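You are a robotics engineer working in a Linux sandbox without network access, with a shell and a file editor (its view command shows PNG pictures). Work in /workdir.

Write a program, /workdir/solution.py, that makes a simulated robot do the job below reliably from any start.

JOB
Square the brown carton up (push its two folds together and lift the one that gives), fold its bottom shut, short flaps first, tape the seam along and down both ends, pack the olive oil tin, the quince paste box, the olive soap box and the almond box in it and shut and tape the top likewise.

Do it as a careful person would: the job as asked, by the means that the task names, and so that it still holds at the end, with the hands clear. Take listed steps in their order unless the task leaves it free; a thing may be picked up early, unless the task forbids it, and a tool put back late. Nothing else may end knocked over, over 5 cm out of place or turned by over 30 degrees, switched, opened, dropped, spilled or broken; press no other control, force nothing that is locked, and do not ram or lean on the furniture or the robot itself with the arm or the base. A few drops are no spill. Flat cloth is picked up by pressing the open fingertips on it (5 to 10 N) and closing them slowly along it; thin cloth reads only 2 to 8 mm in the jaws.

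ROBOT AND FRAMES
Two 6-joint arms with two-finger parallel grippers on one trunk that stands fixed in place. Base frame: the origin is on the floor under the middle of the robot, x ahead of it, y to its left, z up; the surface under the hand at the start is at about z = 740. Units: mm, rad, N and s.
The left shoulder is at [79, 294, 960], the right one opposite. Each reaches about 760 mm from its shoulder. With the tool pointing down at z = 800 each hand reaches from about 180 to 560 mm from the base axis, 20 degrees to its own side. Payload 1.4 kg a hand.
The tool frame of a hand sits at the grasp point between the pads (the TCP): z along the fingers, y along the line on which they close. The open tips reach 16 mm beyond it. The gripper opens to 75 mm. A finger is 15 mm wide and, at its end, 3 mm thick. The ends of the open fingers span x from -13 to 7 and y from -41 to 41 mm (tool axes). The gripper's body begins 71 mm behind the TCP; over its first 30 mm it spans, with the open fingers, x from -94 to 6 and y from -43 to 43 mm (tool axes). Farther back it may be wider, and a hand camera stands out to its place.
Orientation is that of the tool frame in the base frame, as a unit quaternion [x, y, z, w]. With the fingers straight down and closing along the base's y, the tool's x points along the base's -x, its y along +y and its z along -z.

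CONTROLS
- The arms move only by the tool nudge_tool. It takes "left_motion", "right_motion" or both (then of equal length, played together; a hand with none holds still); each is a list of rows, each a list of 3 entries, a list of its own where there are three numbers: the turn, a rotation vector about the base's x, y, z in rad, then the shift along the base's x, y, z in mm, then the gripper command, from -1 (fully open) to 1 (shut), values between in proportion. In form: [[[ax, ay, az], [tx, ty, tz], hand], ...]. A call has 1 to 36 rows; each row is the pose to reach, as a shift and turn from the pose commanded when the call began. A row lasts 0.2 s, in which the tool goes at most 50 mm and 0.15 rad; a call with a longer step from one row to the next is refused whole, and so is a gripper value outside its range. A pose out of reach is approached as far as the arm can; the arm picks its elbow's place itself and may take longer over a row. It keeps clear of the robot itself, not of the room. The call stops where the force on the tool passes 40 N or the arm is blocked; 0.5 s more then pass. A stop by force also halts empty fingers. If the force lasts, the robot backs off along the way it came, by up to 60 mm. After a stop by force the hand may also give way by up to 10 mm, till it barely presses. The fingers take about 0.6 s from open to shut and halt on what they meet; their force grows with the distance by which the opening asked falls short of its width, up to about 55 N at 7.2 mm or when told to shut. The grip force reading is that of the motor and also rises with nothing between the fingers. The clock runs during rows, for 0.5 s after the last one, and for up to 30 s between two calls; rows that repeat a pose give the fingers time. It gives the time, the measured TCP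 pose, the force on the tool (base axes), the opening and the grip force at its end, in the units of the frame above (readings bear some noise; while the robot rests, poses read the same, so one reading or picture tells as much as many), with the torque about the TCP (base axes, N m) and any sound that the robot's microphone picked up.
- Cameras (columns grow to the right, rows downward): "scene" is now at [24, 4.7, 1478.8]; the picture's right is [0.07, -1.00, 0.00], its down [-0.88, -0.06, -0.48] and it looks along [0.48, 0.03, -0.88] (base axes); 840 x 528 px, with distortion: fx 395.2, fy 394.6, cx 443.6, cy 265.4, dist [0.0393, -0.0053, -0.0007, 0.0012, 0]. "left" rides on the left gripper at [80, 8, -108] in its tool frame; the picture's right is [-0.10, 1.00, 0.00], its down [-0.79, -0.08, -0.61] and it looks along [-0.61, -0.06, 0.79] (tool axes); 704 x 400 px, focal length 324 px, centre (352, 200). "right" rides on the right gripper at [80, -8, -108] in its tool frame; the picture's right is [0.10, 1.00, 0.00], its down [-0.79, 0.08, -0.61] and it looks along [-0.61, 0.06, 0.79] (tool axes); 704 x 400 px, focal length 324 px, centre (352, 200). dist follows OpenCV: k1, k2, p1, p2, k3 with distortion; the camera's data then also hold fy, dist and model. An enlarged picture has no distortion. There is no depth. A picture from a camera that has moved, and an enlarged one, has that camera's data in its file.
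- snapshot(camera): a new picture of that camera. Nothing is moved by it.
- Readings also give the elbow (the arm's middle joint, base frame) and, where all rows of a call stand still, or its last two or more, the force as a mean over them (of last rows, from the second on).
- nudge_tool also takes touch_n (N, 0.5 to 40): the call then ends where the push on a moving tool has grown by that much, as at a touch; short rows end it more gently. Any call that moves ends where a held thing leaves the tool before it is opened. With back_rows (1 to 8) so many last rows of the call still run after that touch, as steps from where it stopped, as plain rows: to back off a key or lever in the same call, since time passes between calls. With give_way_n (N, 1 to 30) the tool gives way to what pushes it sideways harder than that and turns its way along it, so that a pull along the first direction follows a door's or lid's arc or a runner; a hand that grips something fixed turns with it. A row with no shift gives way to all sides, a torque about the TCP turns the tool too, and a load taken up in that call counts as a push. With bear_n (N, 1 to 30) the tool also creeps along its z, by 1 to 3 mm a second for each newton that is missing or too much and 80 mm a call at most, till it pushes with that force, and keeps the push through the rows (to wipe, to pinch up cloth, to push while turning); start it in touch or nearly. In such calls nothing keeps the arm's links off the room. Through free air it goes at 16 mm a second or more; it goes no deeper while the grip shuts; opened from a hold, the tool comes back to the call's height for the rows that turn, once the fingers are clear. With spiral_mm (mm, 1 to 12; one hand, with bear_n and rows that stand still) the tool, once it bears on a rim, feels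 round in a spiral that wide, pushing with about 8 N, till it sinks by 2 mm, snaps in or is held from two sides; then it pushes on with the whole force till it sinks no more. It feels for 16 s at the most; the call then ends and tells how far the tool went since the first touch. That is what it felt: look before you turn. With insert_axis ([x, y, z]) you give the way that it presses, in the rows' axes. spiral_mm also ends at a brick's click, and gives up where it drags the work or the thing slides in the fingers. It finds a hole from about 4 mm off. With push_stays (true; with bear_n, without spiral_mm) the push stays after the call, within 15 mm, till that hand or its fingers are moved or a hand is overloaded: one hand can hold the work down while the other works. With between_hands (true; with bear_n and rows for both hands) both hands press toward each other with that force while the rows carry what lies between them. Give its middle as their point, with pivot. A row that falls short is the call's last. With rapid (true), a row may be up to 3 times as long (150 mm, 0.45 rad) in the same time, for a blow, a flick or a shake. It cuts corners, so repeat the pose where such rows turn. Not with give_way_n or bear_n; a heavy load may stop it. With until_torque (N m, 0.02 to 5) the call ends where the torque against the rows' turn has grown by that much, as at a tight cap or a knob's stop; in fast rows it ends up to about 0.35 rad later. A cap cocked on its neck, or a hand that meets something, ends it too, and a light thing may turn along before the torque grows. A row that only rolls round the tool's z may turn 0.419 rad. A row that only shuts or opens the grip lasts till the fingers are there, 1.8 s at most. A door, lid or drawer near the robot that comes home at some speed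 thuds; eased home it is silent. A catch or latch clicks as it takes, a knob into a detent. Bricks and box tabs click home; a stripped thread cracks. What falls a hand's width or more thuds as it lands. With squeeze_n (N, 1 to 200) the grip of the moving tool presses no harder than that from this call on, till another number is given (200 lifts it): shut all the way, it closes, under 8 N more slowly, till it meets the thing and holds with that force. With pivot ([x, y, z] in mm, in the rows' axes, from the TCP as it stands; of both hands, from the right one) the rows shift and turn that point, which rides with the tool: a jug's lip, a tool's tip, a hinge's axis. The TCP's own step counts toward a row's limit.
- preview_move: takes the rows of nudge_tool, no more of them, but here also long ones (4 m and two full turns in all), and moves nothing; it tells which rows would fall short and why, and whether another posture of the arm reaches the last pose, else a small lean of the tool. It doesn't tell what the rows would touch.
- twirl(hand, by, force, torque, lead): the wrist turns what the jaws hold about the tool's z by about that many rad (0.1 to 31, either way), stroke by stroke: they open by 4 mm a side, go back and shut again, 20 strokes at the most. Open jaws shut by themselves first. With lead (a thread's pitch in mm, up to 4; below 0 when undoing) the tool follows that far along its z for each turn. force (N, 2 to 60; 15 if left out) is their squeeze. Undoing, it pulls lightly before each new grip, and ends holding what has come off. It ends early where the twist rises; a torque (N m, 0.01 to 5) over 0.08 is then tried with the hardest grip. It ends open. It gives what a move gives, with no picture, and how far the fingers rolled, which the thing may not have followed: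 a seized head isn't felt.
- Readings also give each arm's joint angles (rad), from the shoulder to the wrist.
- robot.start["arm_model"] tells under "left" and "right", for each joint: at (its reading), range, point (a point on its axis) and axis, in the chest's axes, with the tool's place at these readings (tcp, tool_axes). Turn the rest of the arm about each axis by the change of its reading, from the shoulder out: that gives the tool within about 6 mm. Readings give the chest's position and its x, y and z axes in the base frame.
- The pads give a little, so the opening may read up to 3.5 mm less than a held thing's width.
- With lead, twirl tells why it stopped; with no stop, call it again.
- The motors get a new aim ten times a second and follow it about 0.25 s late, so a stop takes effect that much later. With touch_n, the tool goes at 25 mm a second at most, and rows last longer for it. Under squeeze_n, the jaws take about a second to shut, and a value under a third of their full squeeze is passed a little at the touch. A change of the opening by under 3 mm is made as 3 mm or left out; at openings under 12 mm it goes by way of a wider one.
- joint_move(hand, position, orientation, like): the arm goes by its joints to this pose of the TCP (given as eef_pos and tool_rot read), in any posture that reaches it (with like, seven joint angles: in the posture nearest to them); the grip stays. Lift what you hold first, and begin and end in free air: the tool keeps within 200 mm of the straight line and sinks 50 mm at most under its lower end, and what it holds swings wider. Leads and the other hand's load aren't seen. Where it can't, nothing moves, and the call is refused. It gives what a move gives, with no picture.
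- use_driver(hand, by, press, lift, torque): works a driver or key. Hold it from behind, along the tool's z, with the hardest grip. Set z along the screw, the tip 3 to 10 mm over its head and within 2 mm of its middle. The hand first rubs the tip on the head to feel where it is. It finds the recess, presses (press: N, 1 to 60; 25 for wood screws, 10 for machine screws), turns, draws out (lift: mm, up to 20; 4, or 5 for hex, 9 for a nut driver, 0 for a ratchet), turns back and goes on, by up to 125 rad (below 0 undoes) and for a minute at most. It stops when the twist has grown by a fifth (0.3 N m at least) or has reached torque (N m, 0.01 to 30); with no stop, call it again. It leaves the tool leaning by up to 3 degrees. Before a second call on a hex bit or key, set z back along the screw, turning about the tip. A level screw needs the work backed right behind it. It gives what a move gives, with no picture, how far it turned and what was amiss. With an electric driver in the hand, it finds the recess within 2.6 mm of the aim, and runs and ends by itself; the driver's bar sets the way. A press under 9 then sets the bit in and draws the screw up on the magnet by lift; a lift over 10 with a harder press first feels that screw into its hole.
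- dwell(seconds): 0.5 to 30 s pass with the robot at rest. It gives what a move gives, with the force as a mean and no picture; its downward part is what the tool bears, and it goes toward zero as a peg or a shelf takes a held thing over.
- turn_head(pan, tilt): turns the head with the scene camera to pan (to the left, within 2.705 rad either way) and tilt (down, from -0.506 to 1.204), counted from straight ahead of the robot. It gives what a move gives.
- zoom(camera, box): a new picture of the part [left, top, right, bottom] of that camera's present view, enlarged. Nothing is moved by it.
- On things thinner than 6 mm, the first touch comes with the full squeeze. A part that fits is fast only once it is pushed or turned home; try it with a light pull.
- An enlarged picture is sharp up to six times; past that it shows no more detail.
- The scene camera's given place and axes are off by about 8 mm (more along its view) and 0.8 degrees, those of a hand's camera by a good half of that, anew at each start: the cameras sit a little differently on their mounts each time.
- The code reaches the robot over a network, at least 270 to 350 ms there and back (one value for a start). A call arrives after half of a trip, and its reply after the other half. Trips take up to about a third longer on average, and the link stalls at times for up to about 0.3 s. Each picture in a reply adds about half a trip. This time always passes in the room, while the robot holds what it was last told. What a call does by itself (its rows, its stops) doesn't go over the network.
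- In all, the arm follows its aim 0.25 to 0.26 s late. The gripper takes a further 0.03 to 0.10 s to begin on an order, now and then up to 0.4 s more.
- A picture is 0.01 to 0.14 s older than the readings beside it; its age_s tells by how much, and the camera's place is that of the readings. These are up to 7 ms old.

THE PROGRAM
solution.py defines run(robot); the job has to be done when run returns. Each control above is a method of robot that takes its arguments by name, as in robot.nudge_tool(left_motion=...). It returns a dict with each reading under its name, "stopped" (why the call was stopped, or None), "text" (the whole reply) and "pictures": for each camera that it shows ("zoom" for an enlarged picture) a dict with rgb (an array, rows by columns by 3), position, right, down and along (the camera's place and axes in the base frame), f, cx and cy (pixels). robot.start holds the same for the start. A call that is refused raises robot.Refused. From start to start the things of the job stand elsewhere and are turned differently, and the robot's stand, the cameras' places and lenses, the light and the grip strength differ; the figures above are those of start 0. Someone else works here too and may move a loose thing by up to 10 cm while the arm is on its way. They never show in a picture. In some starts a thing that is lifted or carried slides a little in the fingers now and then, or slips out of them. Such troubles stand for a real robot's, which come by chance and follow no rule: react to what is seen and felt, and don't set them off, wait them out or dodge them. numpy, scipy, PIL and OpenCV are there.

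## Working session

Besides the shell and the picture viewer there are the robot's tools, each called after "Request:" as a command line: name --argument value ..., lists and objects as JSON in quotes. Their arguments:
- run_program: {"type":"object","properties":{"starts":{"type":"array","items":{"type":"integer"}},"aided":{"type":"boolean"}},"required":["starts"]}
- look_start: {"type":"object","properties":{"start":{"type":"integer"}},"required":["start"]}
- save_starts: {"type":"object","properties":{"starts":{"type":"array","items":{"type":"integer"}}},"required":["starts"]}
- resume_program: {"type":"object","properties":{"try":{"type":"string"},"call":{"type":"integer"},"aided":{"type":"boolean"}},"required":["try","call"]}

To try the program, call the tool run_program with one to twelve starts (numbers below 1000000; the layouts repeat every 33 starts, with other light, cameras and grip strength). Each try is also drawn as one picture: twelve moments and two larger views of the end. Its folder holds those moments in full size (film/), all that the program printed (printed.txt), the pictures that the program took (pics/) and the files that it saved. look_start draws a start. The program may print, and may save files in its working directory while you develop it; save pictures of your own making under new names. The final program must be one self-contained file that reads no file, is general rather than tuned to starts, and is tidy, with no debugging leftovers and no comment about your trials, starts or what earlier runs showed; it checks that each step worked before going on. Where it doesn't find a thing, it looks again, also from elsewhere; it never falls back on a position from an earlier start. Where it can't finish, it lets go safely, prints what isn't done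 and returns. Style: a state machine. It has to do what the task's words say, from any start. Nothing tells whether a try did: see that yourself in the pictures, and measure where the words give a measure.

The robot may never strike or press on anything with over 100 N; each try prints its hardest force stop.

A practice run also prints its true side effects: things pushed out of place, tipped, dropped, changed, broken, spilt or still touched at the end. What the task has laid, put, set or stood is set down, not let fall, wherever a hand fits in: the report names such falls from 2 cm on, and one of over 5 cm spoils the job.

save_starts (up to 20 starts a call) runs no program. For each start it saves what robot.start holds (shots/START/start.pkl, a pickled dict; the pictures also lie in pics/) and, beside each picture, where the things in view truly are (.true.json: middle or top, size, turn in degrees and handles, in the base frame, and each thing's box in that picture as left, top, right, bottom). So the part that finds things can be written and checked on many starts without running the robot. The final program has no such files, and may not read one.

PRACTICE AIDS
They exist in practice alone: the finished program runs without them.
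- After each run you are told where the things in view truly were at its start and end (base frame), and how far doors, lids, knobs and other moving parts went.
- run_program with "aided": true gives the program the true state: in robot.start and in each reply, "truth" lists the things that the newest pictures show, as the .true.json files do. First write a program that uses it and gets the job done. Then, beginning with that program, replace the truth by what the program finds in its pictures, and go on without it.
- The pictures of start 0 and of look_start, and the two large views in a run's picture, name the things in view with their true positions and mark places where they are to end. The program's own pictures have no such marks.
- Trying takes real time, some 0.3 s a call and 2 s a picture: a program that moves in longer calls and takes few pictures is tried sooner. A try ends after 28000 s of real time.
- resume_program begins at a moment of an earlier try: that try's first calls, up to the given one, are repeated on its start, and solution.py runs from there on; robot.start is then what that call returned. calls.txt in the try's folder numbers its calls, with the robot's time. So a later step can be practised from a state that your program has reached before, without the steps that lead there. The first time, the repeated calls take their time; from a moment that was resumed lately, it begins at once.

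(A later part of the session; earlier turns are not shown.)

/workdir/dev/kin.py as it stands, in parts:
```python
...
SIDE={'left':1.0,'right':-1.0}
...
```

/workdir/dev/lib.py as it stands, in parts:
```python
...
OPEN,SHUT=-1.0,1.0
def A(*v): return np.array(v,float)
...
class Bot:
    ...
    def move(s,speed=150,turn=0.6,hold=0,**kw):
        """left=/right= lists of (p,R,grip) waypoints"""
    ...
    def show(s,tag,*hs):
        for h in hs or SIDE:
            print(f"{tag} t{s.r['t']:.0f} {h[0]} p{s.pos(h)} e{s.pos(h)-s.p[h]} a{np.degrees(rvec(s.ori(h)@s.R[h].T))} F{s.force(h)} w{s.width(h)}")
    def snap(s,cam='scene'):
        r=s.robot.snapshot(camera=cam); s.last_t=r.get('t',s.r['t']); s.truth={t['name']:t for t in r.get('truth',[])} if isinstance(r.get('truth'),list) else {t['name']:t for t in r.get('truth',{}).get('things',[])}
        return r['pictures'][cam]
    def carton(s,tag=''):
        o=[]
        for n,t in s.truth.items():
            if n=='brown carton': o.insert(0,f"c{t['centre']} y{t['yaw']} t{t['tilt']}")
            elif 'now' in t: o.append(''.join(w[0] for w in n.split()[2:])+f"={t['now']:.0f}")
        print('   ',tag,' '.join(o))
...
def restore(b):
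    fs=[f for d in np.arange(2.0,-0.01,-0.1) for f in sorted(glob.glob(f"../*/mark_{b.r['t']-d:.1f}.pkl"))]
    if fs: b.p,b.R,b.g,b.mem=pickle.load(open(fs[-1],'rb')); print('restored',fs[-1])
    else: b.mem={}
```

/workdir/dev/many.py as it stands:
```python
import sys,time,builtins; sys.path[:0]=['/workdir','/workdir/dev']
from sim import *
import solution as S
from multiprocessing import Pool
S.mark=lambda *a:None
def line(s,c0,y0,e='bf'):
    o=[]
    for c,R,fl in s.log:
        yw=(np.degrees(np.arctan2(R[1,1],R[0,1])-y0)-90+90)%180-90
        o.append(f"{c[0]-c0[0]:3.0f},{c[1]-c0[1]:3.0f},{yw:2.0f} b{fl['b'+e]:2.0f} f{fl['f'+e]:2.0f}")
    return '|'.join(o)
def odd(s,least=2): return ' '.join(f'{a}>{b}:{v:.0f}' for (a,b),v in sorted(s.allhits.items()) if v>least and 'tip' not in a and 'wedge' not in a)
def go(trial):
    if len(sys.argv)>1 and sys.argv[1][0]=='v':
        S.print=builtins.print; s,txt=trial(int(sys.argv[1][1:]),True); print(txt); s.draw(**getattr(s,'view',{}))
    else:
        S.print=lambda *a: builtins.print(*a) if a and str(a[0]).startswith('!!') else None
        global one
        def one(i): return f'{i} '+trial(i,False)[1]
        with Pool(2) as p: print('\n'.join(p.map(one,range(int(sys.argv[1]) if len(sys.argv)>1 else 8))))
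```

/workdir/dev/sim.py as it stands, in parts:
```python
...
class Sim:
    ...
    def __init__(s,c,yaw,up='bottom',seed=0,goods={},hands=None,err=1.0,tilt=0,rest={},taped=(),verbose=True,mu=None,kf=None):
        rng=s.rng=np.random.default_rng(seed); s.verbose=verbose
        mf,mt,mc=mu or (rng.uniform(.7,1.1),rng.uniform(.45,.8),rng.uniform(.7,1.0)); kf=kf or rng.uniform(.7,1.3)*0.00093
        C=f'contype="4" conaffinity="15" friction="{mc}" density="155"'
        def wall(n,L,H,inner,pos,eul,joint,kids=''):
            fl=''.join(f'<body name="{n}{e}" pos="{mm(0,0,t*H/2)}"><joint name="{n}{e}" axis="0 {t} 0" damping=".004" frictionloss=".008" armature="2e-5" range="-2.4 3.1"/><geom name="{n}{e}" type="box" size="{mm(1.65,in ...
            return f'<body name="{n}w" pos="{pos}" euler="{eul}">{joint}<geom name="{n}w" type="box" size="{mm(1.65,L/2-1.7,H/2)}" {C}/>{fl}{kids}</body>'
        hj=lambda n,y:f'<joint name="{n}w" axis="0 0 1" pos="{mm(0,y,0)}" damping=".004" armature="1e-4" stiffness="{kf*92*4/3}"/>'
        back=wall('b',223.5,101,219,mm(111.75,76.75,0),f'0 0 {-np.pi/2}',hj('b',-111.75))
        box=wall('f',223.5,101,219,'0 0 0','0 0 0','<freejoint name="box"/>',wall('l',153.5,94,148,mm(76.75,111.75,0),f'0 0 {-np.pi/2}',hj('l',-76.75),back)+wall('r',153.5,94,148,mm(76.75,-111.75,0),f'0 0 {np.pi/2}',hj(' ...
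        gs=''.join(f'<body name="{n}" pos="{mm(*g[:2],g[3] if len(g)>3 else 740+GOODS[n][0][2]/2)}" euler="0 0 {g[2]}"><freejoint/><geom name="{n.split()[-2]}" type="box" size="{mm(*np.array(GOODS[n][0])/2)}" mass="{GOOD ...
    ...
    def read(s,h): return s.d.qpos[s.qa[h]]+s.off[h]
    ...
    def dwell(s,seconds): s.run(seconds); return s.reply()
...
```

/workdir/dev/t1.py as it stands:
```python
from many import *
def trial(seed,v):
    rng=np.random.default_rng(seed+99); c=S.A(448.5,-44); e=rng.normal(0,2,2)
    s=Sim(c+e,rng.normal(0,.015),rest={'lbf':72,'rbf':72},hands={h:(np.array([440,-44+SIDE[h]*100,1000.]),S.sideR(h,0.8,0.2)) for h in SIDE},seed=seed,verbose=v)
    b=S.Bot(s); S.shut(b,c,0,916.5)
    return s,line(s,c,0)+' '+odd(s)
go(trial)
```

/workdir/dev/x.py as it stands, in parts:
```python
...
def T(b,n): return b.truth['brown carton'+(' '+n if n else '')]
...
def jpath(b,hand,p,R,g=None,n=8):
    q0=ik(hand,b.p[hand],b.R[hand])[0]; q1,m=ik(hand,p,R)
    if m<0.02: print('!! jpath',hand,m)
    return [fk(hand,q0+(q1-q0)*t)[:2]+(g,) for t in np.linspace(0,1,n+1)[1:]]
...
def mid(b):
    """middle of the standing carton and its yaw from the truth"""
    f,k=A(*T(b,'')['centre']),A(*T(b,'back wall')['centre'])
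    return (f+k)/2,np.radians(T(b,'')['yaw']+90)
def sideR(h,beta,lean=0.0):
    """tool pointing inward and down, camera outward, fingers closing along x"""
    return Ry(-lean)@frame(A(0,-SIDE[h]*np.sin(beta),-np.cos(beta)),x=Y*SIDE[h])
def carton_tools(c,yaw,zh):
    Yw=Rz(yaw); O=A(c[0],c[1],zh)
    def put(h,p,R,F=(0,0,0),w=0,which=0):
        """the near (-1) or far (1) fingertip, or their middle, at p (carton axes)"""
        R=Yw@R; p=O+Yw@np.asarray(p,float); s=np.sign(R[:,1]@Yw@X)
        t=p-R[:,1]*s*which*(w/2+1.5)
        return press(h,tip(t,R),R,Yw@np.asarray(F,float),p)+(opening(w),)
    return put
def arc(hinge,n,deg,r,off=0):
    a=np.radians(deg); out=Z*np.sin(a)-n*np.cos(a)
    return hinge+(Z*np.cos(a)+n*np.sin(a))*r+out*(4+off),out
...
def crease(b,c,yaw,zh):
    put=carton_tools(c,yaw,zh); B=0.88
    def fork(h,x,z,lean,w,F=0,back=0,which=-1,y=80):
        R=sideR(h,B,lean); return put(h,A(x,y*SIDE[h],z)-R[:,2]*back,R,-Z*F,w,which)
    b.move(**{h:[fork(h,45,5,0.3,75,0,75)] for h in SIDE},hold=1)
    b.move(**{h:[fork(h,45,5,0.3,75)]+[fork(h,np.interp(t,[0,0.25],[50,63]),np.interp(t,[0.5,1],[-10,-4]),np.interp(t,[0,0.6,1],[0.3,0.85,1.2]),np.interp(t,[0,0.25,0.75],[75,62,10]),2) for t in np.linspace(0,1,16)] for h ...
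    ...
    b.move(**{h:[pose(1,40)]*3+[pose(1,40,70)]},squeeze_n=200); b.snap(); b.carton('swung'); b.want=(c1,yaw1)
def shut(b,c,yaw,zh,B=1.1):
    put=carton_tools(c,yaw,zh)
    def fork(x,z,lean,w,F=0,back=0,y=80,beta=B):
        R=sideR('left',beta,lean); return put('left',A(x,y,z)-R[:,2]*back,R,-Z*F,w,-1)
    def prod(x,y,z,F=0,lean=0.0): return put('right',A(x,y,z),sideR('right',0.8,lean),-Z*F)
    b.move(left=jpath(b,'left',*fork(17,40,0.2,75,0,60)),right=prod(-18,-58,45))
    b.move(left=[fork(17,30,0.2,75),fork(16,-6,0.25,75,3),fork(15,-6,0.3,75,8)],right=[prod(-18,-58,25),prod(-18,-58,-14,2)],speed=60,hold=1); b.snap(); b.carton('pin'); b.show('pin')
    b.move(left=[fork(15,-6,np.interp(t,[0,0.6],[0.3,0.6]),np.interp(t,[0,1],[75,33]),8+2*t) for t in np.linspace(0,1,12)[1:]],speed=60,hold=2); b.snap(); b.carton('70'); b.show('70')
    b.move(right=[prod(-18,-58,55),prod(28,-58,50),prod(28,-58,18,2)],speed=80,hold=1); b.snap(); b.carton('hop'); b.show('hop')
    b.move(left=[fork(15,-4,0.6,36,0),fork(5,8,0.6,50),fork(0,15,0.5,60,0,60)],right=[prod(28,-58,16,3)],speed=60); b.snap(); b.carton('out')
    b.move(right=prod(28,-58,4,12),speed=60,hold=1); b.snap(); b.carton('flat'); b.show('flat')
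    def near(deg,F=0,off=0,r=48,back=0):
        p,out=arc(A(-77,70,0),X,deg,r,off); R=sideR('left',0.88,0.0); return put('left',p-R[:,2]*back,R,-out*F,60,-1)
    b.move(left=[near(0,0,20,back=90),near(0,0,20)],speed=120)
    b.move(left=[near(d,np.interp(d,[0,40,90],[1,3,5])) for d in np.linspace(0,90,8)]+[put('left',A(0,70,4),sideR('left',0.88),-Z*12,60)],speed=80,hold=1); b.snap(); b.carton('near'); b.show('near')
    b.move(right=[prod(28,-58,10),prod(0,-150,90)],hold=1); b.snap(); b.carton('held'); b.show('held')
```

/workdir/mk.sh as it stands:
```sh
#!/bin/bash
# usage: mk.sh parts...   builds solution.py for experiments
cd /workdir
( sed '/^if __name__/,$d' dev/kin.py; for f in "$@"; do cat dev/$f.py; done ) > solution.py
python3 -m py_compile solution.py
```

Request:
resume_program --try "033_start24" --call 51 --aided true

```text
start 24: the program ran to its end; ended at 157 s after 16 calls; force stops 0; side effects: produce carton left bottom is still touched; produce carton back bottom is still touched; picture: runs/046_start24/film.png
truly, at the start (base frame, mm): brown carton middle [476.0, -173.0, 742.0], turned -91.0 degrees; olive oil tin middle [433.0, 90.0, 759.0], turned -55.0 degrees; brown carton inside top [431.0, -172.0, 818.0], turned -91.0 degrees; quince paste box middle [453.0, 250.0, 756.0], turned -12.0 degrees; olive soap box middle [578.0, 66.0, 755.0], turned 79.0 degrees; almond box middle [581.0, 227.0, 759.0], turned -165.0 degrees; brown carton left bottom flap middle [391.0, -136.0, 748.0], turned to 0.0 degrees (shut 90.0, open 0.0); brown carton front bottom flap middle [387.0, -171.0, 742.0], turned to 0.0 degrees (shut 90.0, open 0.0); brown carton left wall middle [476.0, -137.0, 748.0], turned to 2.0 degrees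 (shut 90.0, open 0.0); brown carton back bottom flap middle [385.0, -321.0, 751.0], turned to 0.0 degrees (shut 90.0, open 0.0); brown carton back wall middle [474.0, -322.0, 751.0], turned to 178.0 degrees (shut 90.0, open 0.0); brown carton left top flap middle [561.0, -138.0, 748.0], turned to 0.0 degrees (shut 90.0, open 0.0); brown carton front top flap middle [565.0, -174.0, 742.0], turned to 0.0 degrees (shut 90.0, open 0.0); brown carton back top flap middle [563.0, -323.0, 751.0], turned to 0.0 degrees (shut 90.0, open 0.0); green tape gun middle [520.0, -512.0, 769.0], turned 15.0 degrees
truly, at the end (base frame, mm): brown carton middle [375.0, -37.0, 867.0], turned -90.0 degrees; olive oil tin middle [346.0, 324.0, 759.0], turned -56.0 degrees; brown carton inside top [452.0, -38.0, 911.0], turned -90.0 degrees; quince paste box middle [453.0, 250.0, 756.0], turned -12.0 degrees; olive soap box middle [601.0, 222.0, 755.0], turned 41.0 degrees; almond box middle [595.0, 291.0, 759.0], turned -165.0 degrees; brown carton left bottom flap middle [452.0, 36.0, 912.0], turned to 92.0 degrees (shut 90.0, open 0.0); brown carton left wall middle [453.0, 74.0, 866.0], turned to 89.6 degrees (shut 90.0, open 0.0); brown carton back bottom flap middle [517.0, -39.0, 953.0], turned to 18.1 degrees (shut 90.0, open 0.0); brown carton front bottom flap middle [376.0, -37.0, 955.0], turned to 0.1 degrees (shut 90.0, open 0.0); brown carton back wall middle [529.0, -39.0, 866.0], turned to 90.4 degrees (shut 90.0, open 0.0); brown carton right bottom flap middle [452.0, -112.0, 919.0], turned to 81.9 degrees (shut 90.0, open 0.0); brown carton left top flap middle [452.0, 74.0, 781.0], turned to 0.0 degrees (shut 90.0, open 0.0); brown carton right wall middle [452.0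, -150.0, 866.0], turned to 89.6 degrees (shut 90.0, open 0.0); brown carton back top flap middle [524.0, -39.0, 778.0], turned to 6.5 degrees (shut 90.0, open 0.0); brown carton front top flap middle [375.0, -37.0, 778.0], turned to 0.2 degrees (shut 90.0, open 0.0)
truly, parts that move: brown carton left bottom flap turns from 90 (shut) to 0 (open) degrees: 0 at the start, 0 to 113 on the way, 92 at the end; brown carton front bottom flap turns from 90 (shut) to 0 (open) degrees: 0 at the start, 0 to 0.1 on the way, 0.1 at the end; brown carton left wall turns from 90 (shut) to 0 (open) degrees: 2 at the start, 2 to 91.2 on the way, 89.6 at the end; brown carton back bottom flap turns from 90 (shut) to 0 (open) degrees: 0 at the start, 0 to 27.9 on the way, 18.1 at the end; brown carton back wall turns from 90 (shut) to 0 (open) degrees: 178 at the start, 88.8 to 178 on the way, 90.4 at the end; brown carton left top flap turns from 90 (shut) to 0 (open) degrees: 0 at the start, 0 to 0 on the way, 0 at the end; brown carton front top flap turns from 90 (shut) to 0 (open) degrees: 0 at the start, 0 to 4.6 on the way, 0.2 at the end; brown carton back top flap turns from 90 (shut) to 0 (open) degrees: 0 at the start, -1.9 to 6.5 on the way, 6.5 at the end
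```

```bash
cd /workdir; ./lg | cut -c1-130; ./cm 7 4 280 50 560 290 1.0
```

```text
/workdir/runs/046_start24
restored ../033_start24/mark_126.1.pkl
    pin c[371.0, -41.0, 866.0] y-92.0 t90 rbf=100 lbf=113 rw=89 lw=89 fbf=0 bbf=1 bw=91 rtf=0 ltf=0 ftf=1
pin t133 l p[504.6  51.9 929.7] e[ 15.5 -12.2  46.2] a[-6.  -5.  -2.2] F[1.7 0.7 8.7] w74.9
pin t133 r p[ 432.6 -111.6  924.3] e[ 8.1  5.  18.4] a[ 2.1 -1.4  0.2] F[-0.1  1.   2.6] w0.0
    70 c[355.0, -43.0, 866.0] y-88.0 t90 rbf=100 lbf=108 rw=88 lw=88 bbf=27 fbf=0 bw=92 rtf=0 ltf=0 ftf=5
70 t137 l p[482.1  54.  930.9] e[ 36.8 -16.7  70.9] a[ -7.5 -12.   -2.8] F[ 3.7  0.1 11.3] w32.7
70 t137 r p[ 432.4 -111.6  924. ] e[ 7.9  5.  18.1] a[ 2.1 -1.4  0.3] F[-0.3  0.4  2.4] w0.0
    hop c[361.0, -47.0, 866.0] y-86.0 t90 rbf=88 lbf=108 bbf=28 lw=87 rw=87 bw=93 fbf=0 ltf=0 rtf=0 btf=0
hop t140 l p[484.   54.4 931.2] e[ 38.7 -16.3  71.2] a[ -7.2 -12.8  -2.3] F[ 3.3 -0.4 11.4] w32.7
hop t140 r p[ 469.5 -113.3  960.5] e[-1.6  4.7 23.4] a[2.2 0.3 0. ] F[-2.5 -1.3  5.6] w0.0
    out c[348.0, -56.0, 866.0] y-80.0 t90 rbf=88 bbf=13 rw=88 lbf=79 bw=92 lw=88 fbf=0 rtf=0 btf=-1 ltf=0
    flat c[350.0, -56.0, 866.0] y-80.0 t90 rbf=112 rw=88 bbf=13 lbf=79 bw=92 lw=88 fbf=0 rtf=0 btf=1 ftf=1
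flat t147 l p[464.5 103.5 971.1] e[-0.3  0.2 -5.8] a[ 0.3  1.2 -0.3] F[ 0.7 -2.  -2.6] w59.7
flat t147 r p[ 469.  -123.4  917.3] e[16.8 13.7 34.1] a[ 5.1 -4.   0.7] F[1.1 0.6 9. ] w0.0
    near c[375.0, -41.0, 866.0] y-90.0 t90 lbf=92 rbf=116 rw=91 lw=91 bbf=18 bw=89 fbf=0 rtf=0 ltf=0 btf=6
near t153 l p[455.1  47.1 928.1] e[ 26.7 -19.2  52.6] a[-7.7 -8.9 -2.3] F[-0.7  0.5 11. ] w59.7
near t153 r p[ 469.9 -123.1  915.5] e[17.7 14.  32.3] a[ 5.2 -4.4  0.6] F[0.4 1.5 4.5] w0.0
    held c[375.0, -37.0, 867.0] y-90.0 t90 lbf=92 lw=90 bbf=18 fbf=0 bw=90 rbf=82 ltf=0 rw=90 btf=6 ftf=0
held t156 l p[455.1  47.1 927.9] e[ 26.7 -19.2  52.4] a[-7.7 -8.9 -2.3] F[-1.3  0.6 11.1] w59.7
held t156 r p[ 446.9 -205.4 1017.3] e[ 4.1 -0.  -0.3] a[ 0.2  1.6 -0. ] F[ 0.2  1.2 -1.1] w0.0
MARK shut t 156.5
```

View /workdir/m.png

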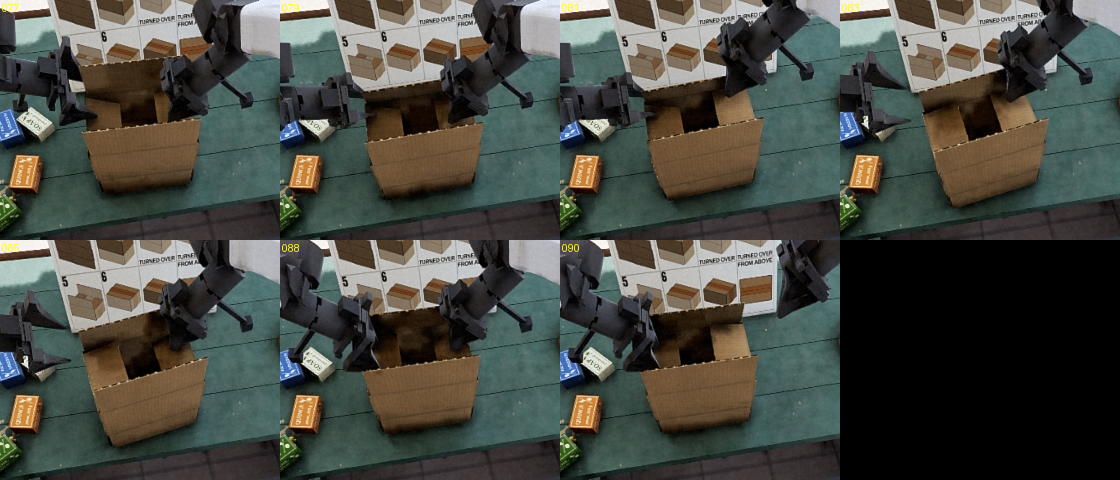

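```bash
cd /workdir; cat > dev/t2.py <<'EOF'
from many import *
import itertools
G=list(itertools.product((.0010,.0015,.0022),(.35,.6,.9),(.3,.55)))
def trial(seed,v):
    kf,mf,mt=G[seed]; c=S.A(448.5,-44)
    s=Sim(c,-0.035,rest={'lbf':79,'rbf':72},hands={h:(np.array([440,-44+SIDE[h]*100,1000.]),S.sideR(h,0.8,0.2)) for h in SIDE},seed=1,verbose=v,err=0,mu=(mf,mt,.8),kf=kf)
    b=S.Bot(s); S.shut(b,c,-0.035,916.5); s.log=s.log[:4]
    return s,f'{G[seed]} '+line(s,c,-0.035)+' l%.0f r%.0f sway%.0f'%(s.log[0][2]['lbf'],s.log[0][2]['rbf'],s.log[1][2]['ftf'])
go(trial)
EOF
python3 dev/t2.py 18
```

```text
0 (0.001, 0.35, 0.3)   0,  0, 0 b 8 f 0|-21,  2, 3 b33 f 0|-10, -0, 9 b32 f 0| -6,  1,10 b18 f-0 l114 r107 sway19
1 (0.001, 0.35, 0.55)   0,  0, 0 b 8 f 0|-20, -0, 3 b33 f 0|-13, -3, 7 b33 f 0| -5, -1, 9 b18 f 0 l114 r107 sway19
2 (0.001, 0.6, 0.3)   1,  0, 0 b 8 f 0| -6,  2, 0 b58 f 0|-15,  2, 0 b65 f 0|-22,  2, 0 b61 f 0 l114 r108 sway5
3 (0.001, 0.6, 0.55)   1,  0, 0 b 8 f-0| -8,  1,-0 b58 f 0|-18,  1,-0 b63 f 0|-25,  1,-0 b56 f 0 l114 r108 sway6
4 (0.001, 0.9, 0.3)   2, -0, 0 b 8 f 0| -1,  1,-0 b68 f 0| -1,  1, 0 b72 f 0| -2,  2, 2 b79 f 0 l114 r108 sway1
5 (0.001, 0.9, 0.55)   2, -0, 0 b 8 f 0| -2,  1,-0 b67 f 0| -3,  1,-0 b71 f 0| -1,  1, 0 b78 f 0 l114 r108 sway1
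6 (0.0015, 0.35, 0.3)   1,  0, 0 b 8 f 0|-23,  1, 2 b33 f 0|-11, -1, 9 b31 f 0| -6, -0,10 b18 f 0 l114 r105 sway19
7 (0.0015, 0.35, 0.55)   1,  0, 0 b 8 f 0|-23,  1, 1 b34 f 0|-15, -2, 5 b34 f 0| -8, -2, 8 b18 f 0 l114 r105 sway19
8 (0.0015, 0.6, 0.3)   1,  0, 0 b 8 f 0|-17,  1, 2 b36 f 0| -7, -2, 9 b37 f 0| -4, -2,10 b20 f 0 l114 r105 sway16
9 (0.0015, 0.6, 0.55)   1,  0, 0 b 8 f 0|-17,  1, 1 b36 f 0| -9, -0, 4 b48 f 0| -2, -1, 6 b25 f 0 l114 r106 sway14
10 (0.0015, 0.9, 0.3)   2, -0, 0 b 8 f 0| -4,  1, 0 b51 f 0|  6,  2, 6 b59 f 0| -2, -2,10 b32 f 0 l113 r105 sway3
11 (0.0015, 0.9, 0.55)   2, -0,-0 b 9 f 0| -4,  1, 0 b51 f 0|  3,  2, 4 b60 f 0|  6,  1, 5 b33 f 0 l114 r105 sway3
12 (0.0022, 0.35, 0.3)   1, -0, 0 b 8 f 0|-23,  1, 1 b34 f 0| -9, -1, 8 b32 f 0| -5,  0,10 b17 f 0 l113 r102 sway19
13 (0.0022, 0.35, 0.55)   1, -0, 0 b 8 f 0|-24,  1, 0 b34 f 0|-11,  1, 2 b36 f 0| -5, -1, 6 b19 f 0 l113 r102 sway19
14 (0.0022, 0.6, 0.3)   3, -0, 0 b 8 f 0|-11,  1, 2 b37 f 0| -3,  2, 6 b46 f 0| -7, -2, 9 b23 f 0 l113 r102 sway11
15 (0.0022, 0.6, 0.55)   3, -0, 0 b 8 f 0|-12,  1, 1 b37 f 0| -6,  1, 2 b47 f 0| -2, -1, 5 b24 f 0 l113 r102 sway10
16 (0.0022, 0.9, 0.3)   3, -0, 0 b 8 f 0| -6,  1, 1 b38 f 0|  1,  2, 5 b51 f 0| -7, -2, 8 b26 f 0 l113 r102 sway5
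17 (0.0022, 0.9, 0.55)   3, -0,-0 b 9 f 0| -7,  1, 0 b38 f 0| -1,  2, 2 b50 f 0|  1,  1, 5 b26 f 0 l113 r102 sway6
```

```bash
cd /workdir; cat > dev/t2.py <<'EOF'
from many import *
import itertools
G=list(itertools.product((.0010,.0015,.0022,.003),(.5,.8),(.3,)))
def trial(seed,v):
    kf,mf,mt=G[seed]; c=S.A(447,-45.5); A=S.A; Z=S.Z; Y=S.Y
    s=Sim(c,-0.035,hands={h:(np.array([440,-44+SIDE[h]*200,1000.]),S.sideR(h,0.9,0.35)) for h in SIDE},seed=1,verbose=v,err=0,mu=(mf,mt,.8),kf=kf)
    b=S.Bot(s); put=S.carton_tools(c,-0.035,916.5)
    def pose(h,deg,F=0,off=0,r=58):
        n=-Y*SIDE[h]; p,out=S.arc(-n*112-Z*3.5,n,deg,r,off)
        return put(h,p,S.sideR(h,np.interp(deg,[0,45,90,135],[0.9,0.75,0.55,0.45]),np.interp(deg,[0,90],[0.35,0.12])),-out*F)
    b.move(**{h:pose(h,0,0,30) for h in SIDE},hold=1); o=''
    for i in range(2):
        b.move(**{h:[pose(h,d,np.interp(d,[0,40],[2,4])) for d in np.linspace(0 if i==0 else 50,125,10)] for h in SIDE},speed=80,hold=1); b.snap(); o+=' %.0f/%.0f'%(s.log[-1][2]['lbf'],s.log[-1][2]['rbf'])
        if i: s.dwell(20); b.snap(); o+=' held %.0f/%.0f'%(s.log[-1][2]['lbf'],s.log[-1][2]['rbf'])
        b.move(**{h:[pose(h,d) for d in np.linspace(125,50,5)] for h in SIDE},speed=200); b.snap(); o+=' free %.0f'%s.log[-1][2]['lbf']
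    b.move(**{h:pose(h,90,0,50,20) for h in SIDE}); S.crease(b,c,-0.035,916.5); o+=' crease %.0f dx%.0f'%(s.log[-1][2]['bbf'],s.log[-1][0][0]-c[0])
    return s,f'{G[seed]} '+o+' '+odd(s)
go(trial)
EOF
python3 dev/t2.py 8; grep -A3 pinch runs/039_start24/log.txt | head -4 | cut -c1-140
```

```text
0 (0.001, 0.5, 0.3)  130/131 free 68 131/134 held 138/138 free 84 crease 63 dx-5 
1 (0.001, 0.8, 0.3)  129/132 free 67 131/134 held 138/139 free 84 crease 63 dx0 l.heel0>bbf:20 l.rail>fbf:6 r.heel1>bbf:18 r.rail>fbf:5
2 (0.0015, 0.5, 0.3)  120/124 free 62 122/125 held 130/131 free 79 crease 63 dx2 l.heel0>bbf:10 l.rail>fbf:5 r.heel1>bbf:12 r.rail>fbf:4
3 (0.0015, 0.8, 0.3)  120/124 free 62 121/126 held 130/131 free 79 crease 62 dx3 l.heel0>bbf:21 l.rail>fbf:5 r.heel1>bbf:23 r.rail>fbf:4
4 (0.0022, 0.5, 0.3)  110/114 free 57 111/115 held 120/121 free 73 crease 62 dx0 l.rail>fbf:5 r.heel1>bbf:10 r.rail>fbf:5
5 (0.0022, 0.8, 0.3)  110/114 free 57 111/115 held 120/121 free 73 crease 61 dx2 l.heel0>bbf:36 l.rail>fbf:5 r.heel1>bbf:38 r.rail>fbf:6
6 (0.003, 0.5, 0.3)  100/105 free 52 102/106 held 111/112 free 67 crease 62 dx-2 l.heel0>bbf:19 l.rail>fbf:7 r.heel1>bbf:9 r.rail>fbf:6
7 (0.003, 0.8, 0.3)  100/104 free 52 102/107 held 110/112 free 67 crease 61 dx6 l.rail>fbf:9 r.heel1>bbf:3 r.rail>fbf:10
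    pinch c[372.0, -38.0, 866.0] y-92.0 t90 rbf=92 lbf=92 rw=88 lw=88 bbf=60 bw=92 ltf=0 rtf=0 fbf=0 btf=0 ftf=4
pinch t134 l p[510.9  45.1 935.6] e[ 9.7 -4.6 34.5] a[-2.5 -3.9 -0.7] F[1.1 0.2 4.5] w10.2
pinch t134 r p[ 507.1 -136.8  932. ] e[12.5  3.5 28.5] a[ 1.1 -3.6  1. ] F[ 1.4 -0.1  2.7] w10.2
MARK crease t 134.0
```

```bash
cd /workdir; sed -i "s/mu or (rng.uniform(.7,1.1),rng.uniform(.45,.8),rng.uniform(.7,1.0)); kf=kf or rng.uniform(.7,1.3)\*0.00093/mu or (rng.uniform(.4,.9),rng.uniform(.3,.6),rng.uniform(.5,1.0)); kf=kf or rng.uniform(.001,.0016)/" dev/sim.py
python3 - <<'EOF'
s=open('/workdir/dev/x.py').read()
s=s[:s.index('def shut(')]+'''def shut(b,c,yaw,zh,B=1.25):
    put=carton_tools(c,yaw,zh); I=np.interp
    def fork(x,z,lean,w,F=0,back=0,y=80,beta=B):
        R=sideR('left',beta,lean); return put('left',A(x,y,z)-R[:,2]*back,R,-Z*F,w,-1)
    def prod(x,y,z,F=0,lean=0.0): return put('right',A(x,y,z),sideR('right',0.8,lean),-Z*F)
    b.move(left=jpath(b,'left',*fork(45,40,0.2,75,0,60)),right=prod(-15,-58,45))
    b.move(left=[fork(45,30,0.2,75),fork(45,-4,0.2,75,3)],right=[prod(-15,-58,25),prod(-15,-58,-16,3)],speed=60,hold=1); b.snap(); b.carton('pin'); b.show('pin')
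    b.move(left=[fork(I(t,[0,0.25],[45,58]),I(t,[0.4,1],[-4,8]),I(t,[0,0.5,1],[0.2,0.6,1.1]),I(t,[0,0.25,0.8],[75,55,6]),I(t,[0.5,1],[3,1])) for t in np.linspace(0,1,16)[1:]]+[(None,None,SHUT)],speed=80,hold=3,squeeze_n=25); b.snap(); b.carton('60'); b.show('60')
    def near(deg,F=0,off=0,y=-10,r=56):
        p,out=arc(A(-77,y,0),X,deg,r,off); return put('right',p,sideR('right',0.88,I(deg,[0,90],[0.6,0.15])),-out*F)
    b.move(right=[prod(-15,-70,50),prod(-30,-165,70),near(0,0,35,-165),near(0,0,25)],speed=140); b.snap(); b.carton('round')
    b.move(right=[near(d,I(d,[0,75,90],[1,4,14])) for d in np.linspace(0,90,10)],speed=80,hold=1); b.snap(); b.carton('near'); b.show('near')
    b.move(left=[fork(56,8,1.0,14)]*2+[fork(54,14,0.7,30,0,15),fork(50,20,0.6,45,0,70)],speed=80,squeeze_n=200); b.snap(); b.carton('out')
    def far(deg,F=0,off=0,r=50,back=0):
        p,out=arc(A(77,70,0),-X,deg,r,off); R=sideR('left',1.0); return put('left',p-R[:,2]*back,R,-out*F,55,1)
    b.move(left=[far(25,0,12,back=70),far(25,0,12)],speed=120)
    b.move(left=[far(d,I(d,[30,90],[0,6])) for d in np.linspace(30,90,6)]+[put('left',A(0,70,4),sideR('left',1.0),-Z*16,55)],speed=80,hold=1); b.snap(); b.carton('far'); b.show('far')
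    b.move(right=[near(90,0,10),prod(-20,-150,90)],hold=1); b.snap(); b.carton('held'); b.show('held')
'''
open('/workdir/dev/x.py','w').write(s)
EOF
./mk.sh head lib x g e2; python3 dev/t1.py 10
```

```text
0   1, -1, 0 b 0 f 0| -2, -1, 1 b60 f 0| -3, -2, 1 b60 f 0|  3, -1, 2 b60 f90| 12, -0, 2 b36 f90| 15, -0, 2 b90 f90| 16, -0, 2 b90 f90 
1   4,  1, 1 b-0 f 0|  1,  1, 1 b61 f 0| -2, -1, 0 b61 f 0|  1,  1, 1 b61 f90| -1,  1, 1 b37 f90| -5,  1, 1 b90 f90| -5,  1, 1 b90 f90 
2   2, -4, 0 b 0 f 0| -2, -6, 2 b61 f 0| -5, -6, 0 b61 f 0|  4, -4, 2 b61 f90| 10, -4, 2 b37 f90| 15, -4, 2 b88 f90| 12, -4, 2 b89 f90 
3  10,  6,-1 b 0 f 0| -4,  5, 2 b59 f 0| -4,  5, 1 b60 f 0|  9,  9, 5 b60 f90| 11, 10, 5 b36 f90|  9, 10, 5 b90 f90|  9, 10, 5 b90 f90 l.heel1>fbf:5
4   5, -3, 1 b 0 f 0|  3, -3, 1 b62 f 0| -1, -4,-0 b62 f 0|  4, -2, 1 b63 f90|  7, -2, 1 b38 f90|  6, -2, 1 b90 f90|  5, -2, 1 b90 f90 
5   3,  1,-1 b 0 f 0| -1,  2, 1 b61 f 0| -3,  1, 0 b61 f 0|  4,  4, 1 b61 f90| -0,  4, 1 b37 f90| -6,  4, 1 b90 f90| -5,  4, 1 b90 f90 
6   9,  5,-0 b-0 f 0|  3,  4, 2 b60 f 0| -0,  4, 1 b60 f 0|  2,  4, 2 b60 f90|-10,  4, 2 b37 f90|-10,  4, 2 b90 f90| -9,  4, 2 b90 f90 
7   4,  1, 0 b 0 f 0| -1, -1, 1 b61 f-0| -3, -1,-0 b61 f-0| -3,  1, 0 b61 f90| -8,  1, 0 b37 f90|-16,  1, 0 b90 f90|-16,  1, 0 b90 f90 
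8   5, -4,-0 b 0 f 0|  2, -4, 1 b62 f 0|  1, -5, 1 b62 f 0|  5, -4, 2 b62 f90|  7, -4, 2 b37 f90|  4, -4, 2 b90 f90|  3, -4, 2 b90 f90 
9  11,  1, 1 b 0 f 0|  6,  2, 2 b61 f 0| -1,  0, 0 b61 f 0|  9,  4, 2 b62 f90| 14,  4, 2 b37 f90| 12,  4, 2 b90 f90|  9,  4, 2 b90 f90 
```

Request:
resume_program --try "033_start24" --call 51 --aided true

```text
start 24: the program ran to its end; ended at 163 s after 16 calls; force stops 0; side effects: produce carton back bottom is still touched; picture: runs/047_start24/film.png
truly, at the start (base frame, mm): brown carton middle [476.0, -173.0, 742.0], turned -91.0 degrees; olive oil tin middle [433.0, 90.0, 759.0], turned -55.0 degrees; brown carton inside top [431.0, -172.0, 818.0], turned -91.0 degrees; quince paste box middle [453.0, 250.0, 756.0], turned -12.0 degrees; olive soap box middle [578.0, 66.0, 755.0], turned 79.0 degrees; almond box middle [581.0, 227.0, 759.0], turned -165.0 degrees; brown carton left bottom flap middle [391.0, -136.0, 748.0], turned to 0.0 degrees (shut 90.0, open 0.0); brown carton front bottom flap middle [387.0, -171.0, 742.0], turned to 0.0 degrees (shut 90.0, open 0.0); brown carton left wall middle [476.0, -137.0, 748.0], turned to 2.0 degrees (shut 90.0, open 0.0); brown carton back bottom flap middle [385.0, -321.0, 751.0], turned to 0.0 degrees (shut 90.0, open 0.0); brown carton back wall middle [474.0, -322.0, 751.0], turned to 178.0 degrees (shut 90.0, open 0.0); brown carton left top flap middle [561.0, -138.0, 748.0], turned to 0.0 degrees (shut 90.0, open 0.0); brown carton front top flap middle [565.0, -174.0, 742.0], turned to 0.0 degrees (shut 90.0, open 0.0); brown carton back top flap middle [563.0, -323.0, 751.0], turned to 0.0 degrees (shut 90.0, open 0.0); green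 tape gun middle [520.0, -512.0, 769.0], turned 15.0 degrees
truly, at the end (base frame, mm): brown carton middle [416.0, -53.0, 866.0], turned -81.0 degrees; olive oil tin middle [346.0, 324.0, 759.0], turned -56.0 degrees; brown carton inside top [492.0, -40.0, 911.0], turned -81.0 degrees; quince paste box middle [453.0, 250.0, 756.0], turned -12.0 degrees; olive soap box middle [601.0, 222.0, 755.0], turned 41.0 degrees; almond box middle [595.0, 291.0, 759.0], turned -165.0 degrees; brown carton left bottom flap middle [480.0, 30.0, 913.0], turned to 90.0 degrees (shut 90.0, open 0.0); brown carton left wall middle [474.0, 68.0, 866.0], turned to 88.1 degrees (shut 90.0, open 0.0); brown carton back bottom flap middle [531.0, -39.0, 917.0], turned to 90.3 degrees (shut 90.0, open 0.0); brown carton front bottom flap middle [418.0, -53.0, 955.0], turned to 1.5 degrees (shut 90.0, open 0.0); brown carton back wall middle [569.0, -33.0, 866.0], turned to 91.9 degrees (shut 90.0, open 0.0); brown carton left top flap middle [474.0, 68.0, 781.0], turned to 0.0 degrees (shut 90.0, open 0.0); brown carton right bottom flap middle [506.0, -115.0, 913.0], turned to 90.0 degrees (shut 90.0, open 0.0); brown carton right wall middle [511.0, -153.0, 866.0], turned to 88.1 degrees (shut 90.0, open 0.0); brown carton front top flap middle [417.0, -53.0, 778.0], turned to 0.6 degrees (shut 90.0, open 0.0); brown carton right top flap middle [510.0, -153.0, 781.0], turned to 0.1 degrees (shut 90.0, open 0.0)
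truly, parts that move: brown carton left bottom flap turns from 90 (shut) to 0 (open) degrees: 0 at the start, 0 to 94.6 on the way, 90 at the end; brown carton front bottom flap turns from 90 (shut) to 0 (open) degrees: 0 at the start, 0 to 14.9 on the way, 1.5 at the end; brown carton left wall turns from 90 (shut) to 0 (open) degrees: 2 at the start, 2 to 89.3 on the way, 88.1 at the end; brown carton back bottom flap turns from 90 (shut) to 0 (open) degrees: 0 at the start, 0 to 90.3 on the way, 90.3 at the end; brown carton back wall turns from 90 (shut) to 0 (open) degrees: 178 at the start, 90.7 to 178 on the way, 91.9 at the end; brown carton left top flap turns from 90 (shut) to 0 (open) degrees: 0 at the start, 0 to 0 on the way, 0 at the end; brown carton front top flap turns from 90 (shut) to 0 (open) degrees: 0 at the start, -13.4 to 0.6 on the way, 0.6 at the end; brown carton back top flap turns from 90 (shut) to 0 (open) degrees: 0 at the start, -0.2 to 9 on the way, 6.8 at the end
```

```bash
cd /workdir; ./lg | cut -c1-130; ./cm 7 4 280 50 560 290 1.0
```

```text
/workdir/runs/047_start24
restored ../033_start24/mark_126.1.pkl
    pin c[381.0, -26.0, 866.0] y-96.0 t90 rbf=105 rw=88 lbf=95 lw=88 bbf=0 fbf=0 bw=92 rtf=0 ltf=0 ftf=0
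pin t132 l p[536.8  51.6 931.6] e[ 4.6 -1.1 24.3] a[-1.9 -1.7 -1.3] F[0.  0.9 3.9] w74.9
pin t132 r p[ 435.8 -111.4  921.9] e[10.2  7.2 21.8] a[ 2.9 -2.4  0.4] F[0.2 1.1 3.4] w0.0
    60 c[367.0, -44.0, 866.0] y-90.0 t89 rbf=103 rw=87 lbf=92 bbf=57 lw=87 fbf=0 bw=93 rtf=0 ltf=0 ftf=-0
60 t139 l p[507.9  53.1 931.9] e[2.6 2.9 9.4] a[-0.3  1.  -0.1] F[-1.1  0.8  1.8] w3.3
60 t139 r p[ 434.3 -111.7  921.1] e[ 8.7  6.9 21. ] a[ 2.8 -2.1  0.3] F[-0.3  0.3  2.9] w0.0
    round c[367.0, -44.0, 866.0] y-90.0 t89 fbf=0 lbf=92 lw=87 bbf=57 bw=93 rbf=89 ltf=0 rw=87 btf=-0 ftf=-0
    near c[398.0, -47.0, 866.0] y-83.0 t90 fbf=15 lbf=93 lw=87 rbf=89 bbf=58 bw=93 rw=87 ltf=0 ftf=-3 btf=1 rtf=0
near t148 l p[524.3  65.6 931.6] e[19.  15.4  9.1] a[ 0.9 -0.2  5.5] F[5.1 0.7 1.3] w3.6
near t148 r p[401.1 -65.9 939.7] e[18.1 34.5 72.8] a[10.4 -8.   3.8] F[-8.6  0.2 20.8] w0.0
    out c[410.0, -46.0, 865.0] y-83.0 t90 fbf=13 rbf=88 lbf=86 lw=88 bbf=32 rw=88 ftf=-12 bw=92 ltf=0 rtf=0
    far c[412.0, -46.0, 865.0] y-84.0 t90 fbf=13 lbf=90 lw=88 rbf=90 bbf=90 rw=88 bw=92 ltf=0 ftf=-13 btf=9
far t159 l p[461.3  45.9 927.3] e[ 42.3 -31.6  74.3] a[-13.  -13.2  -3.2] F[ 0.6 -0.8 14.2] w54.5
far t159 r p[412.8 -64.4 940.8] e[29.8 36.  73.9] a[ 10.7 -10.9   3.9] F[-6.1  0.6 18.6] w0.0
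    held c[416.0, -53.0, 866.0] y-81.0 t90 lbf=90 lw=88 bbf=90 fbf=2 bw=92 ltf=0 rbf=90 rw=88 ftf=1 btf=7
held t162 l p[461.8  45.4 927.8] e[ 42.8 -32.1  74.8] a[-13.3 -13.8  -3.8] F[-0.4 -0.1 14.3] w54.8
held t162 r p[ 425.1 -202.9 1024.6] e[2.2 1.8 7. ] a[ 0.7  0.1 -0.1] F[-4.   1.2 -2.4] w0.0
MARK shut t 162.1
```

View /workdir/m.png

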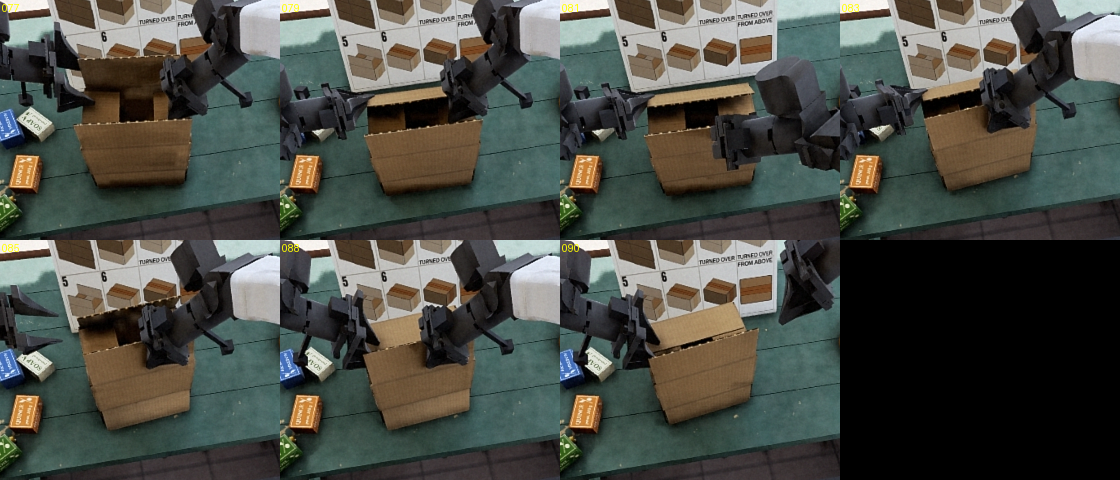

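```bash
cd /workdir; sed -n 52,62p runs/047_start24/calls.txt | tr '\n' ';'; cat > dev/e2.py <<'EOF'
def run(robot):
    b=Bot(robot); restore(b); b.g['left']=SHUT; b.g['right']=SHUT
    b.snap(); c,yaw=mid(b); put=carton_tools(c,yaw,916.5); I=np.interp
    def near(deg,F=0,off=0,y=-10,r=60):
        p,out=arc(A(-77,y,0),X,deg,r,off); return put('right',p,sideR('right',0.88,I(deg,[0,90],[0.7,0.35])),-out*F)
    b.show('0')
    for d in (0,10,20,30,40,50,60,70,80,90):
        b.move(right=near(d,1+d/18),speed=40,hold=3); b.snap(); b.carton(str(d)); b.show('')
        t=T(b,'front bottom flap')['now']
        if t<d-22: break
EOF
./mk.sh head lib x g e2
```

```text
52 128.9 s nudge_tool;53 132.1 s nudge_tool;54 132.4 s snapshot;55 138.6 s nudge_tool;56 138.9 s snapshot;57 143.6 s nudge_tool;58 143.9 s snapshot;59 148.1 s nudge_tool;60 148.4 s snapshot;61 151.2 s nudge_tool;62 151.7 s snapshot;
```

Request:
resume_program --try "047_start24" --call 58 --aided true

```text
start 24: the program ran to its end; ended at 156 s after 11 calls; force stops 0; side effects: produce carton back bottom is still touched; produce carton front bottom is still touched; produce carton left bottom is still touched; picture: runs/048_start24/film.png
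truly, at the start (base frame, mm): brown carton middle [476.0, -173.0, 742.0], turned -91.0 degrees; olive oil tin middle [433.0, 90.0, 759.0], turned -55.0 degrees; brown carton inside top [431.0, -172.0, 818.0], turned -91.0 degrees; quince paste box middle [453.0, 250.0, 756.0], turned -12.0 degrees; olive soap box middle [578.0, 66.0, 755.0], turned 79.0 degrees; almond box middle [581.0, 227.0, 759.0], turned -165.0 degrees; brown carton left bottom flap middle [391.0, -136.0, 748.0], turned to 0.0 degrees (shut 90.0, open 0.0); brown carton front bottom flap middle [387.0, -171.0, 742.0], turned to 0.0 degrees (shut 90.0, open 0.0); brown carton left wall middle [476.0, -137.0, 748.0], turned to 2.0 degrees (shut 90.0, open 0.0); brown carton back bottom flap middle [385.0, -321.0, 751.0], turned to 0.0 degrees (shut 90.0, open 0.0); brown carton back wall middle [474.0, -322.0, 751.0], turned to 178.0 degrees (shut 90.0, open 0.0); brown carton left top flap middle [561.0, -138.0, 748.0], turned to 0.0 degrees (shut 90.0, open 0.0); brown carton front top flap middle [565.0, -174.0, 742.0], turned to 0.0 degrees (shut 90.0, open 0.0); brown carton back top flap middle [563.0, -323.0, 751.0], turned to 0.0 degrees (shut 90.0, open 0.0); green tape gun middle [520.0, -512.0, 769.0], turned 15.0 degrees
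truly, at the end (base frame, mm): brown carton middle [387.0, -47.0, 866.0], turned -86.0 degrees; olive oil tin middle [346.0, 324.0, 759.0], turned -56.0 degrees; brown carton inside top [464.0, -41.0, 911.0], turned -86.0 degrees; quince paste box middle [453.0, 250.0, 756.0], turned -12.0 degrees; olive soap box middle [601.0, 222.0, 755.0], turned 41.0 degrees; almond box middle [595.0, 291.0, 759.0], turned -165.0 degrees; brown carton front bottom flap middle [393.0, -46.0, 955.0], turned to 9.2 degrees (shut 90.0, open 0.0); brown carton left bottom flap middle [457.0, 29.0, 912.0], turned to 92.3 degrees (shut 90.0, open 0.0); brown carton left wall middle [456.0, 67.0, 866.0], turned to 87.4 degrees (shut 90.0, open 0.0); brown carton back bottom flap middle [508.0, -44.0, 937.0], turned to 58.0 degrees (shut 90.0, open 0.0); brown carton right bottom flap middle [471.0, -118.0, 914.0], turned to 88.9 degrees (shut 90.0, open 0.0); brown carton back wall middle [541.0, -42.0, 866.0], turned to 92.6 degrees (shut 90.0, open 0.0); brown carton left top flap middle [456.0, 67.0, 782.0], turned to 0.0 degrees (shut 90.0, open 0.0); brown carton right wall middle [472.0, -156.0, 866.0], turned to 87.4 degrees (shut 90.0, open 0.0); brown carton front top flap middle [386.0, -47.0, 778.0], turned to -1.6 degrees (shut 90.0, open 0.0); brown carton right top flap middle [472.0, -156.0, 782.0], turned to 0.1 degrees (shut 90.0, open 0.0)
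truly, parts that move: brown carton left bottom flap turns from 90 (shut) to 0 (open) degrees: 0 at the start, 0 to 94.6 on the way, 92.3 at the end; brown carton front bottom flap turns from 90 (shut) to 0 (open) degrees: 0 at the start, 0 to 9.2 on the way, 9.2 at the end; brown carton left wall turns from 90 (shut) to 0 (open) degrees: 2 at the start, 2 to 89.3 on the way, 87.4 at the end; brown carton back bottom flap turns from 90 (shut) to 0 (open) degrees: 0 at the start, 0 to 58 on the way, 58 at the end; brown carton back wall turns from 90 (shut) to 0 (open) degrees: 178 at the start, 90.7 to 178 on the way, 92.6 at the end; brown carton left top flap turns from 90 (shut) to 0 (open) degrees: 0 at the start, 0 to 0 on the way, 0 at the end; brown carton front top flap turns from 90 (shut) to 0 (open) degrees: 0 at the start, -1.6 to 0.4 on the way, -1.6 at the end; brown carton back top flap turns from 90 (shut) to 0 (open) degrees: 0 at the start, -0.2 to 1 on the way, 1 at the end
```

```bash
cd /workdir; ./lg | cut -c1-110
```

```text
/workdir/runs/048_start24
0 t144 l p[507.9  52.9 932.2] e[0. 0. 0.] a[0. 0. 0.] F[-0.8  0.8  1.5] w3.3
0 t144 r p[337.1 -62.  982.9] e[0. 0. 0.] a[0. 0. 0.] F[-1.2 -1.4 -0.1] w0.0
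    0 c[368.0, -44.0, 867.0] y-90.0 t90 fbf=2 lbf=92 lw=87 bbf=57 bw=93 rbf=89 ltf=0 rw=87 btf=-0 ftf=-0
 t147 l p[508.2  53.1 931.8] e[ 0.3  0.2 -0.4] a[0.1 0.1 0.1] F[-0.3  0.2  1.5] w3.3
 t147 r p[358.4 -67.9 992.1] e[-2.4  3.1  4.4] a[0.3 0.8 0.4] F[-1.7  0.6  1.1] w0.0
    10 c[372.0, -45.0, 867.0] y-89.0 t90 fbf=5 lbf=92 lw=87 bbf=57 rbf=89 bw=93 ltf=0 rw=87 btf=-0 ftf=-0
 t149 l p[510.6  54.3 931. ] e[ 2.7  1.4 -1.2] a[0.2 0.2 1. ] F[1.1 0.6 1.7] w3.3
 t149 r p[367.2 -68.9 987.9] e[-6.1  3.4  0.4] a[0.6 0.7 1. ] F[-4.8 -0.5 -1. ] w0.0
    20 c[377.0, -46.0, 866.0] y-88.0 t90 fbf=8 lbf=92 lw=87 bbf=58 rbf=89 bw=93 ltf=0 rw=87 btf=0 ftf=-1
 t151 l p[513.2  56.3 931. ] e[ 5.3  3.4 -1.2] a[ 0.4 -0.   1.9] F[1.4 0.5 2.1] w3.3
 t151 r p[375.8 -68.2 985.4] e[-9.1  5.7  1.5] a[0.9 1.6 1.7] F[-6.2 -0.8 -0.6] w0.0
    30 c[383.0, -47.0, 866.0] y-87.0 t90 fbf=9 lbf=92 lw=87 bbf=58 rbf=89 bw=93 ltf=0 rw=87 btf=1 ftf=-1 rtf=0
 t154 l p[516.9  58.9 931. ] e[ 9.   6.  -1.2] a[ 0.7 -0.4  3. ] F[1.7 0.6 1.4] w3.3
 t154 r p[383.8 -67.8 981.9] e[-11.1   7.9   4.8] a[1.4 1.4 2. ] F[-6.3 -0.9  0.5] w0.0
    40 c[387.0, -47.0, 866.0] y-86.0 t90 fbf=9 lbf=92 lw=87 bbf=58 rbf=89 bw=93 ltf=0 rw=87 btf=1 ftf=-2 rtf=0
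 t156 l p[518.7  60.5 931.6] e[10.8  7.6 -0.6] a[ 0.8 -0.5  3.7] F[2.2 0.2 1.3] w3.3
 t156 r p[388.  -66.7 973.5] e[-15.   10.8   6. ] a[2.3 2.  3.1] F[-7.6 -0.4  1.2] w0.0
```

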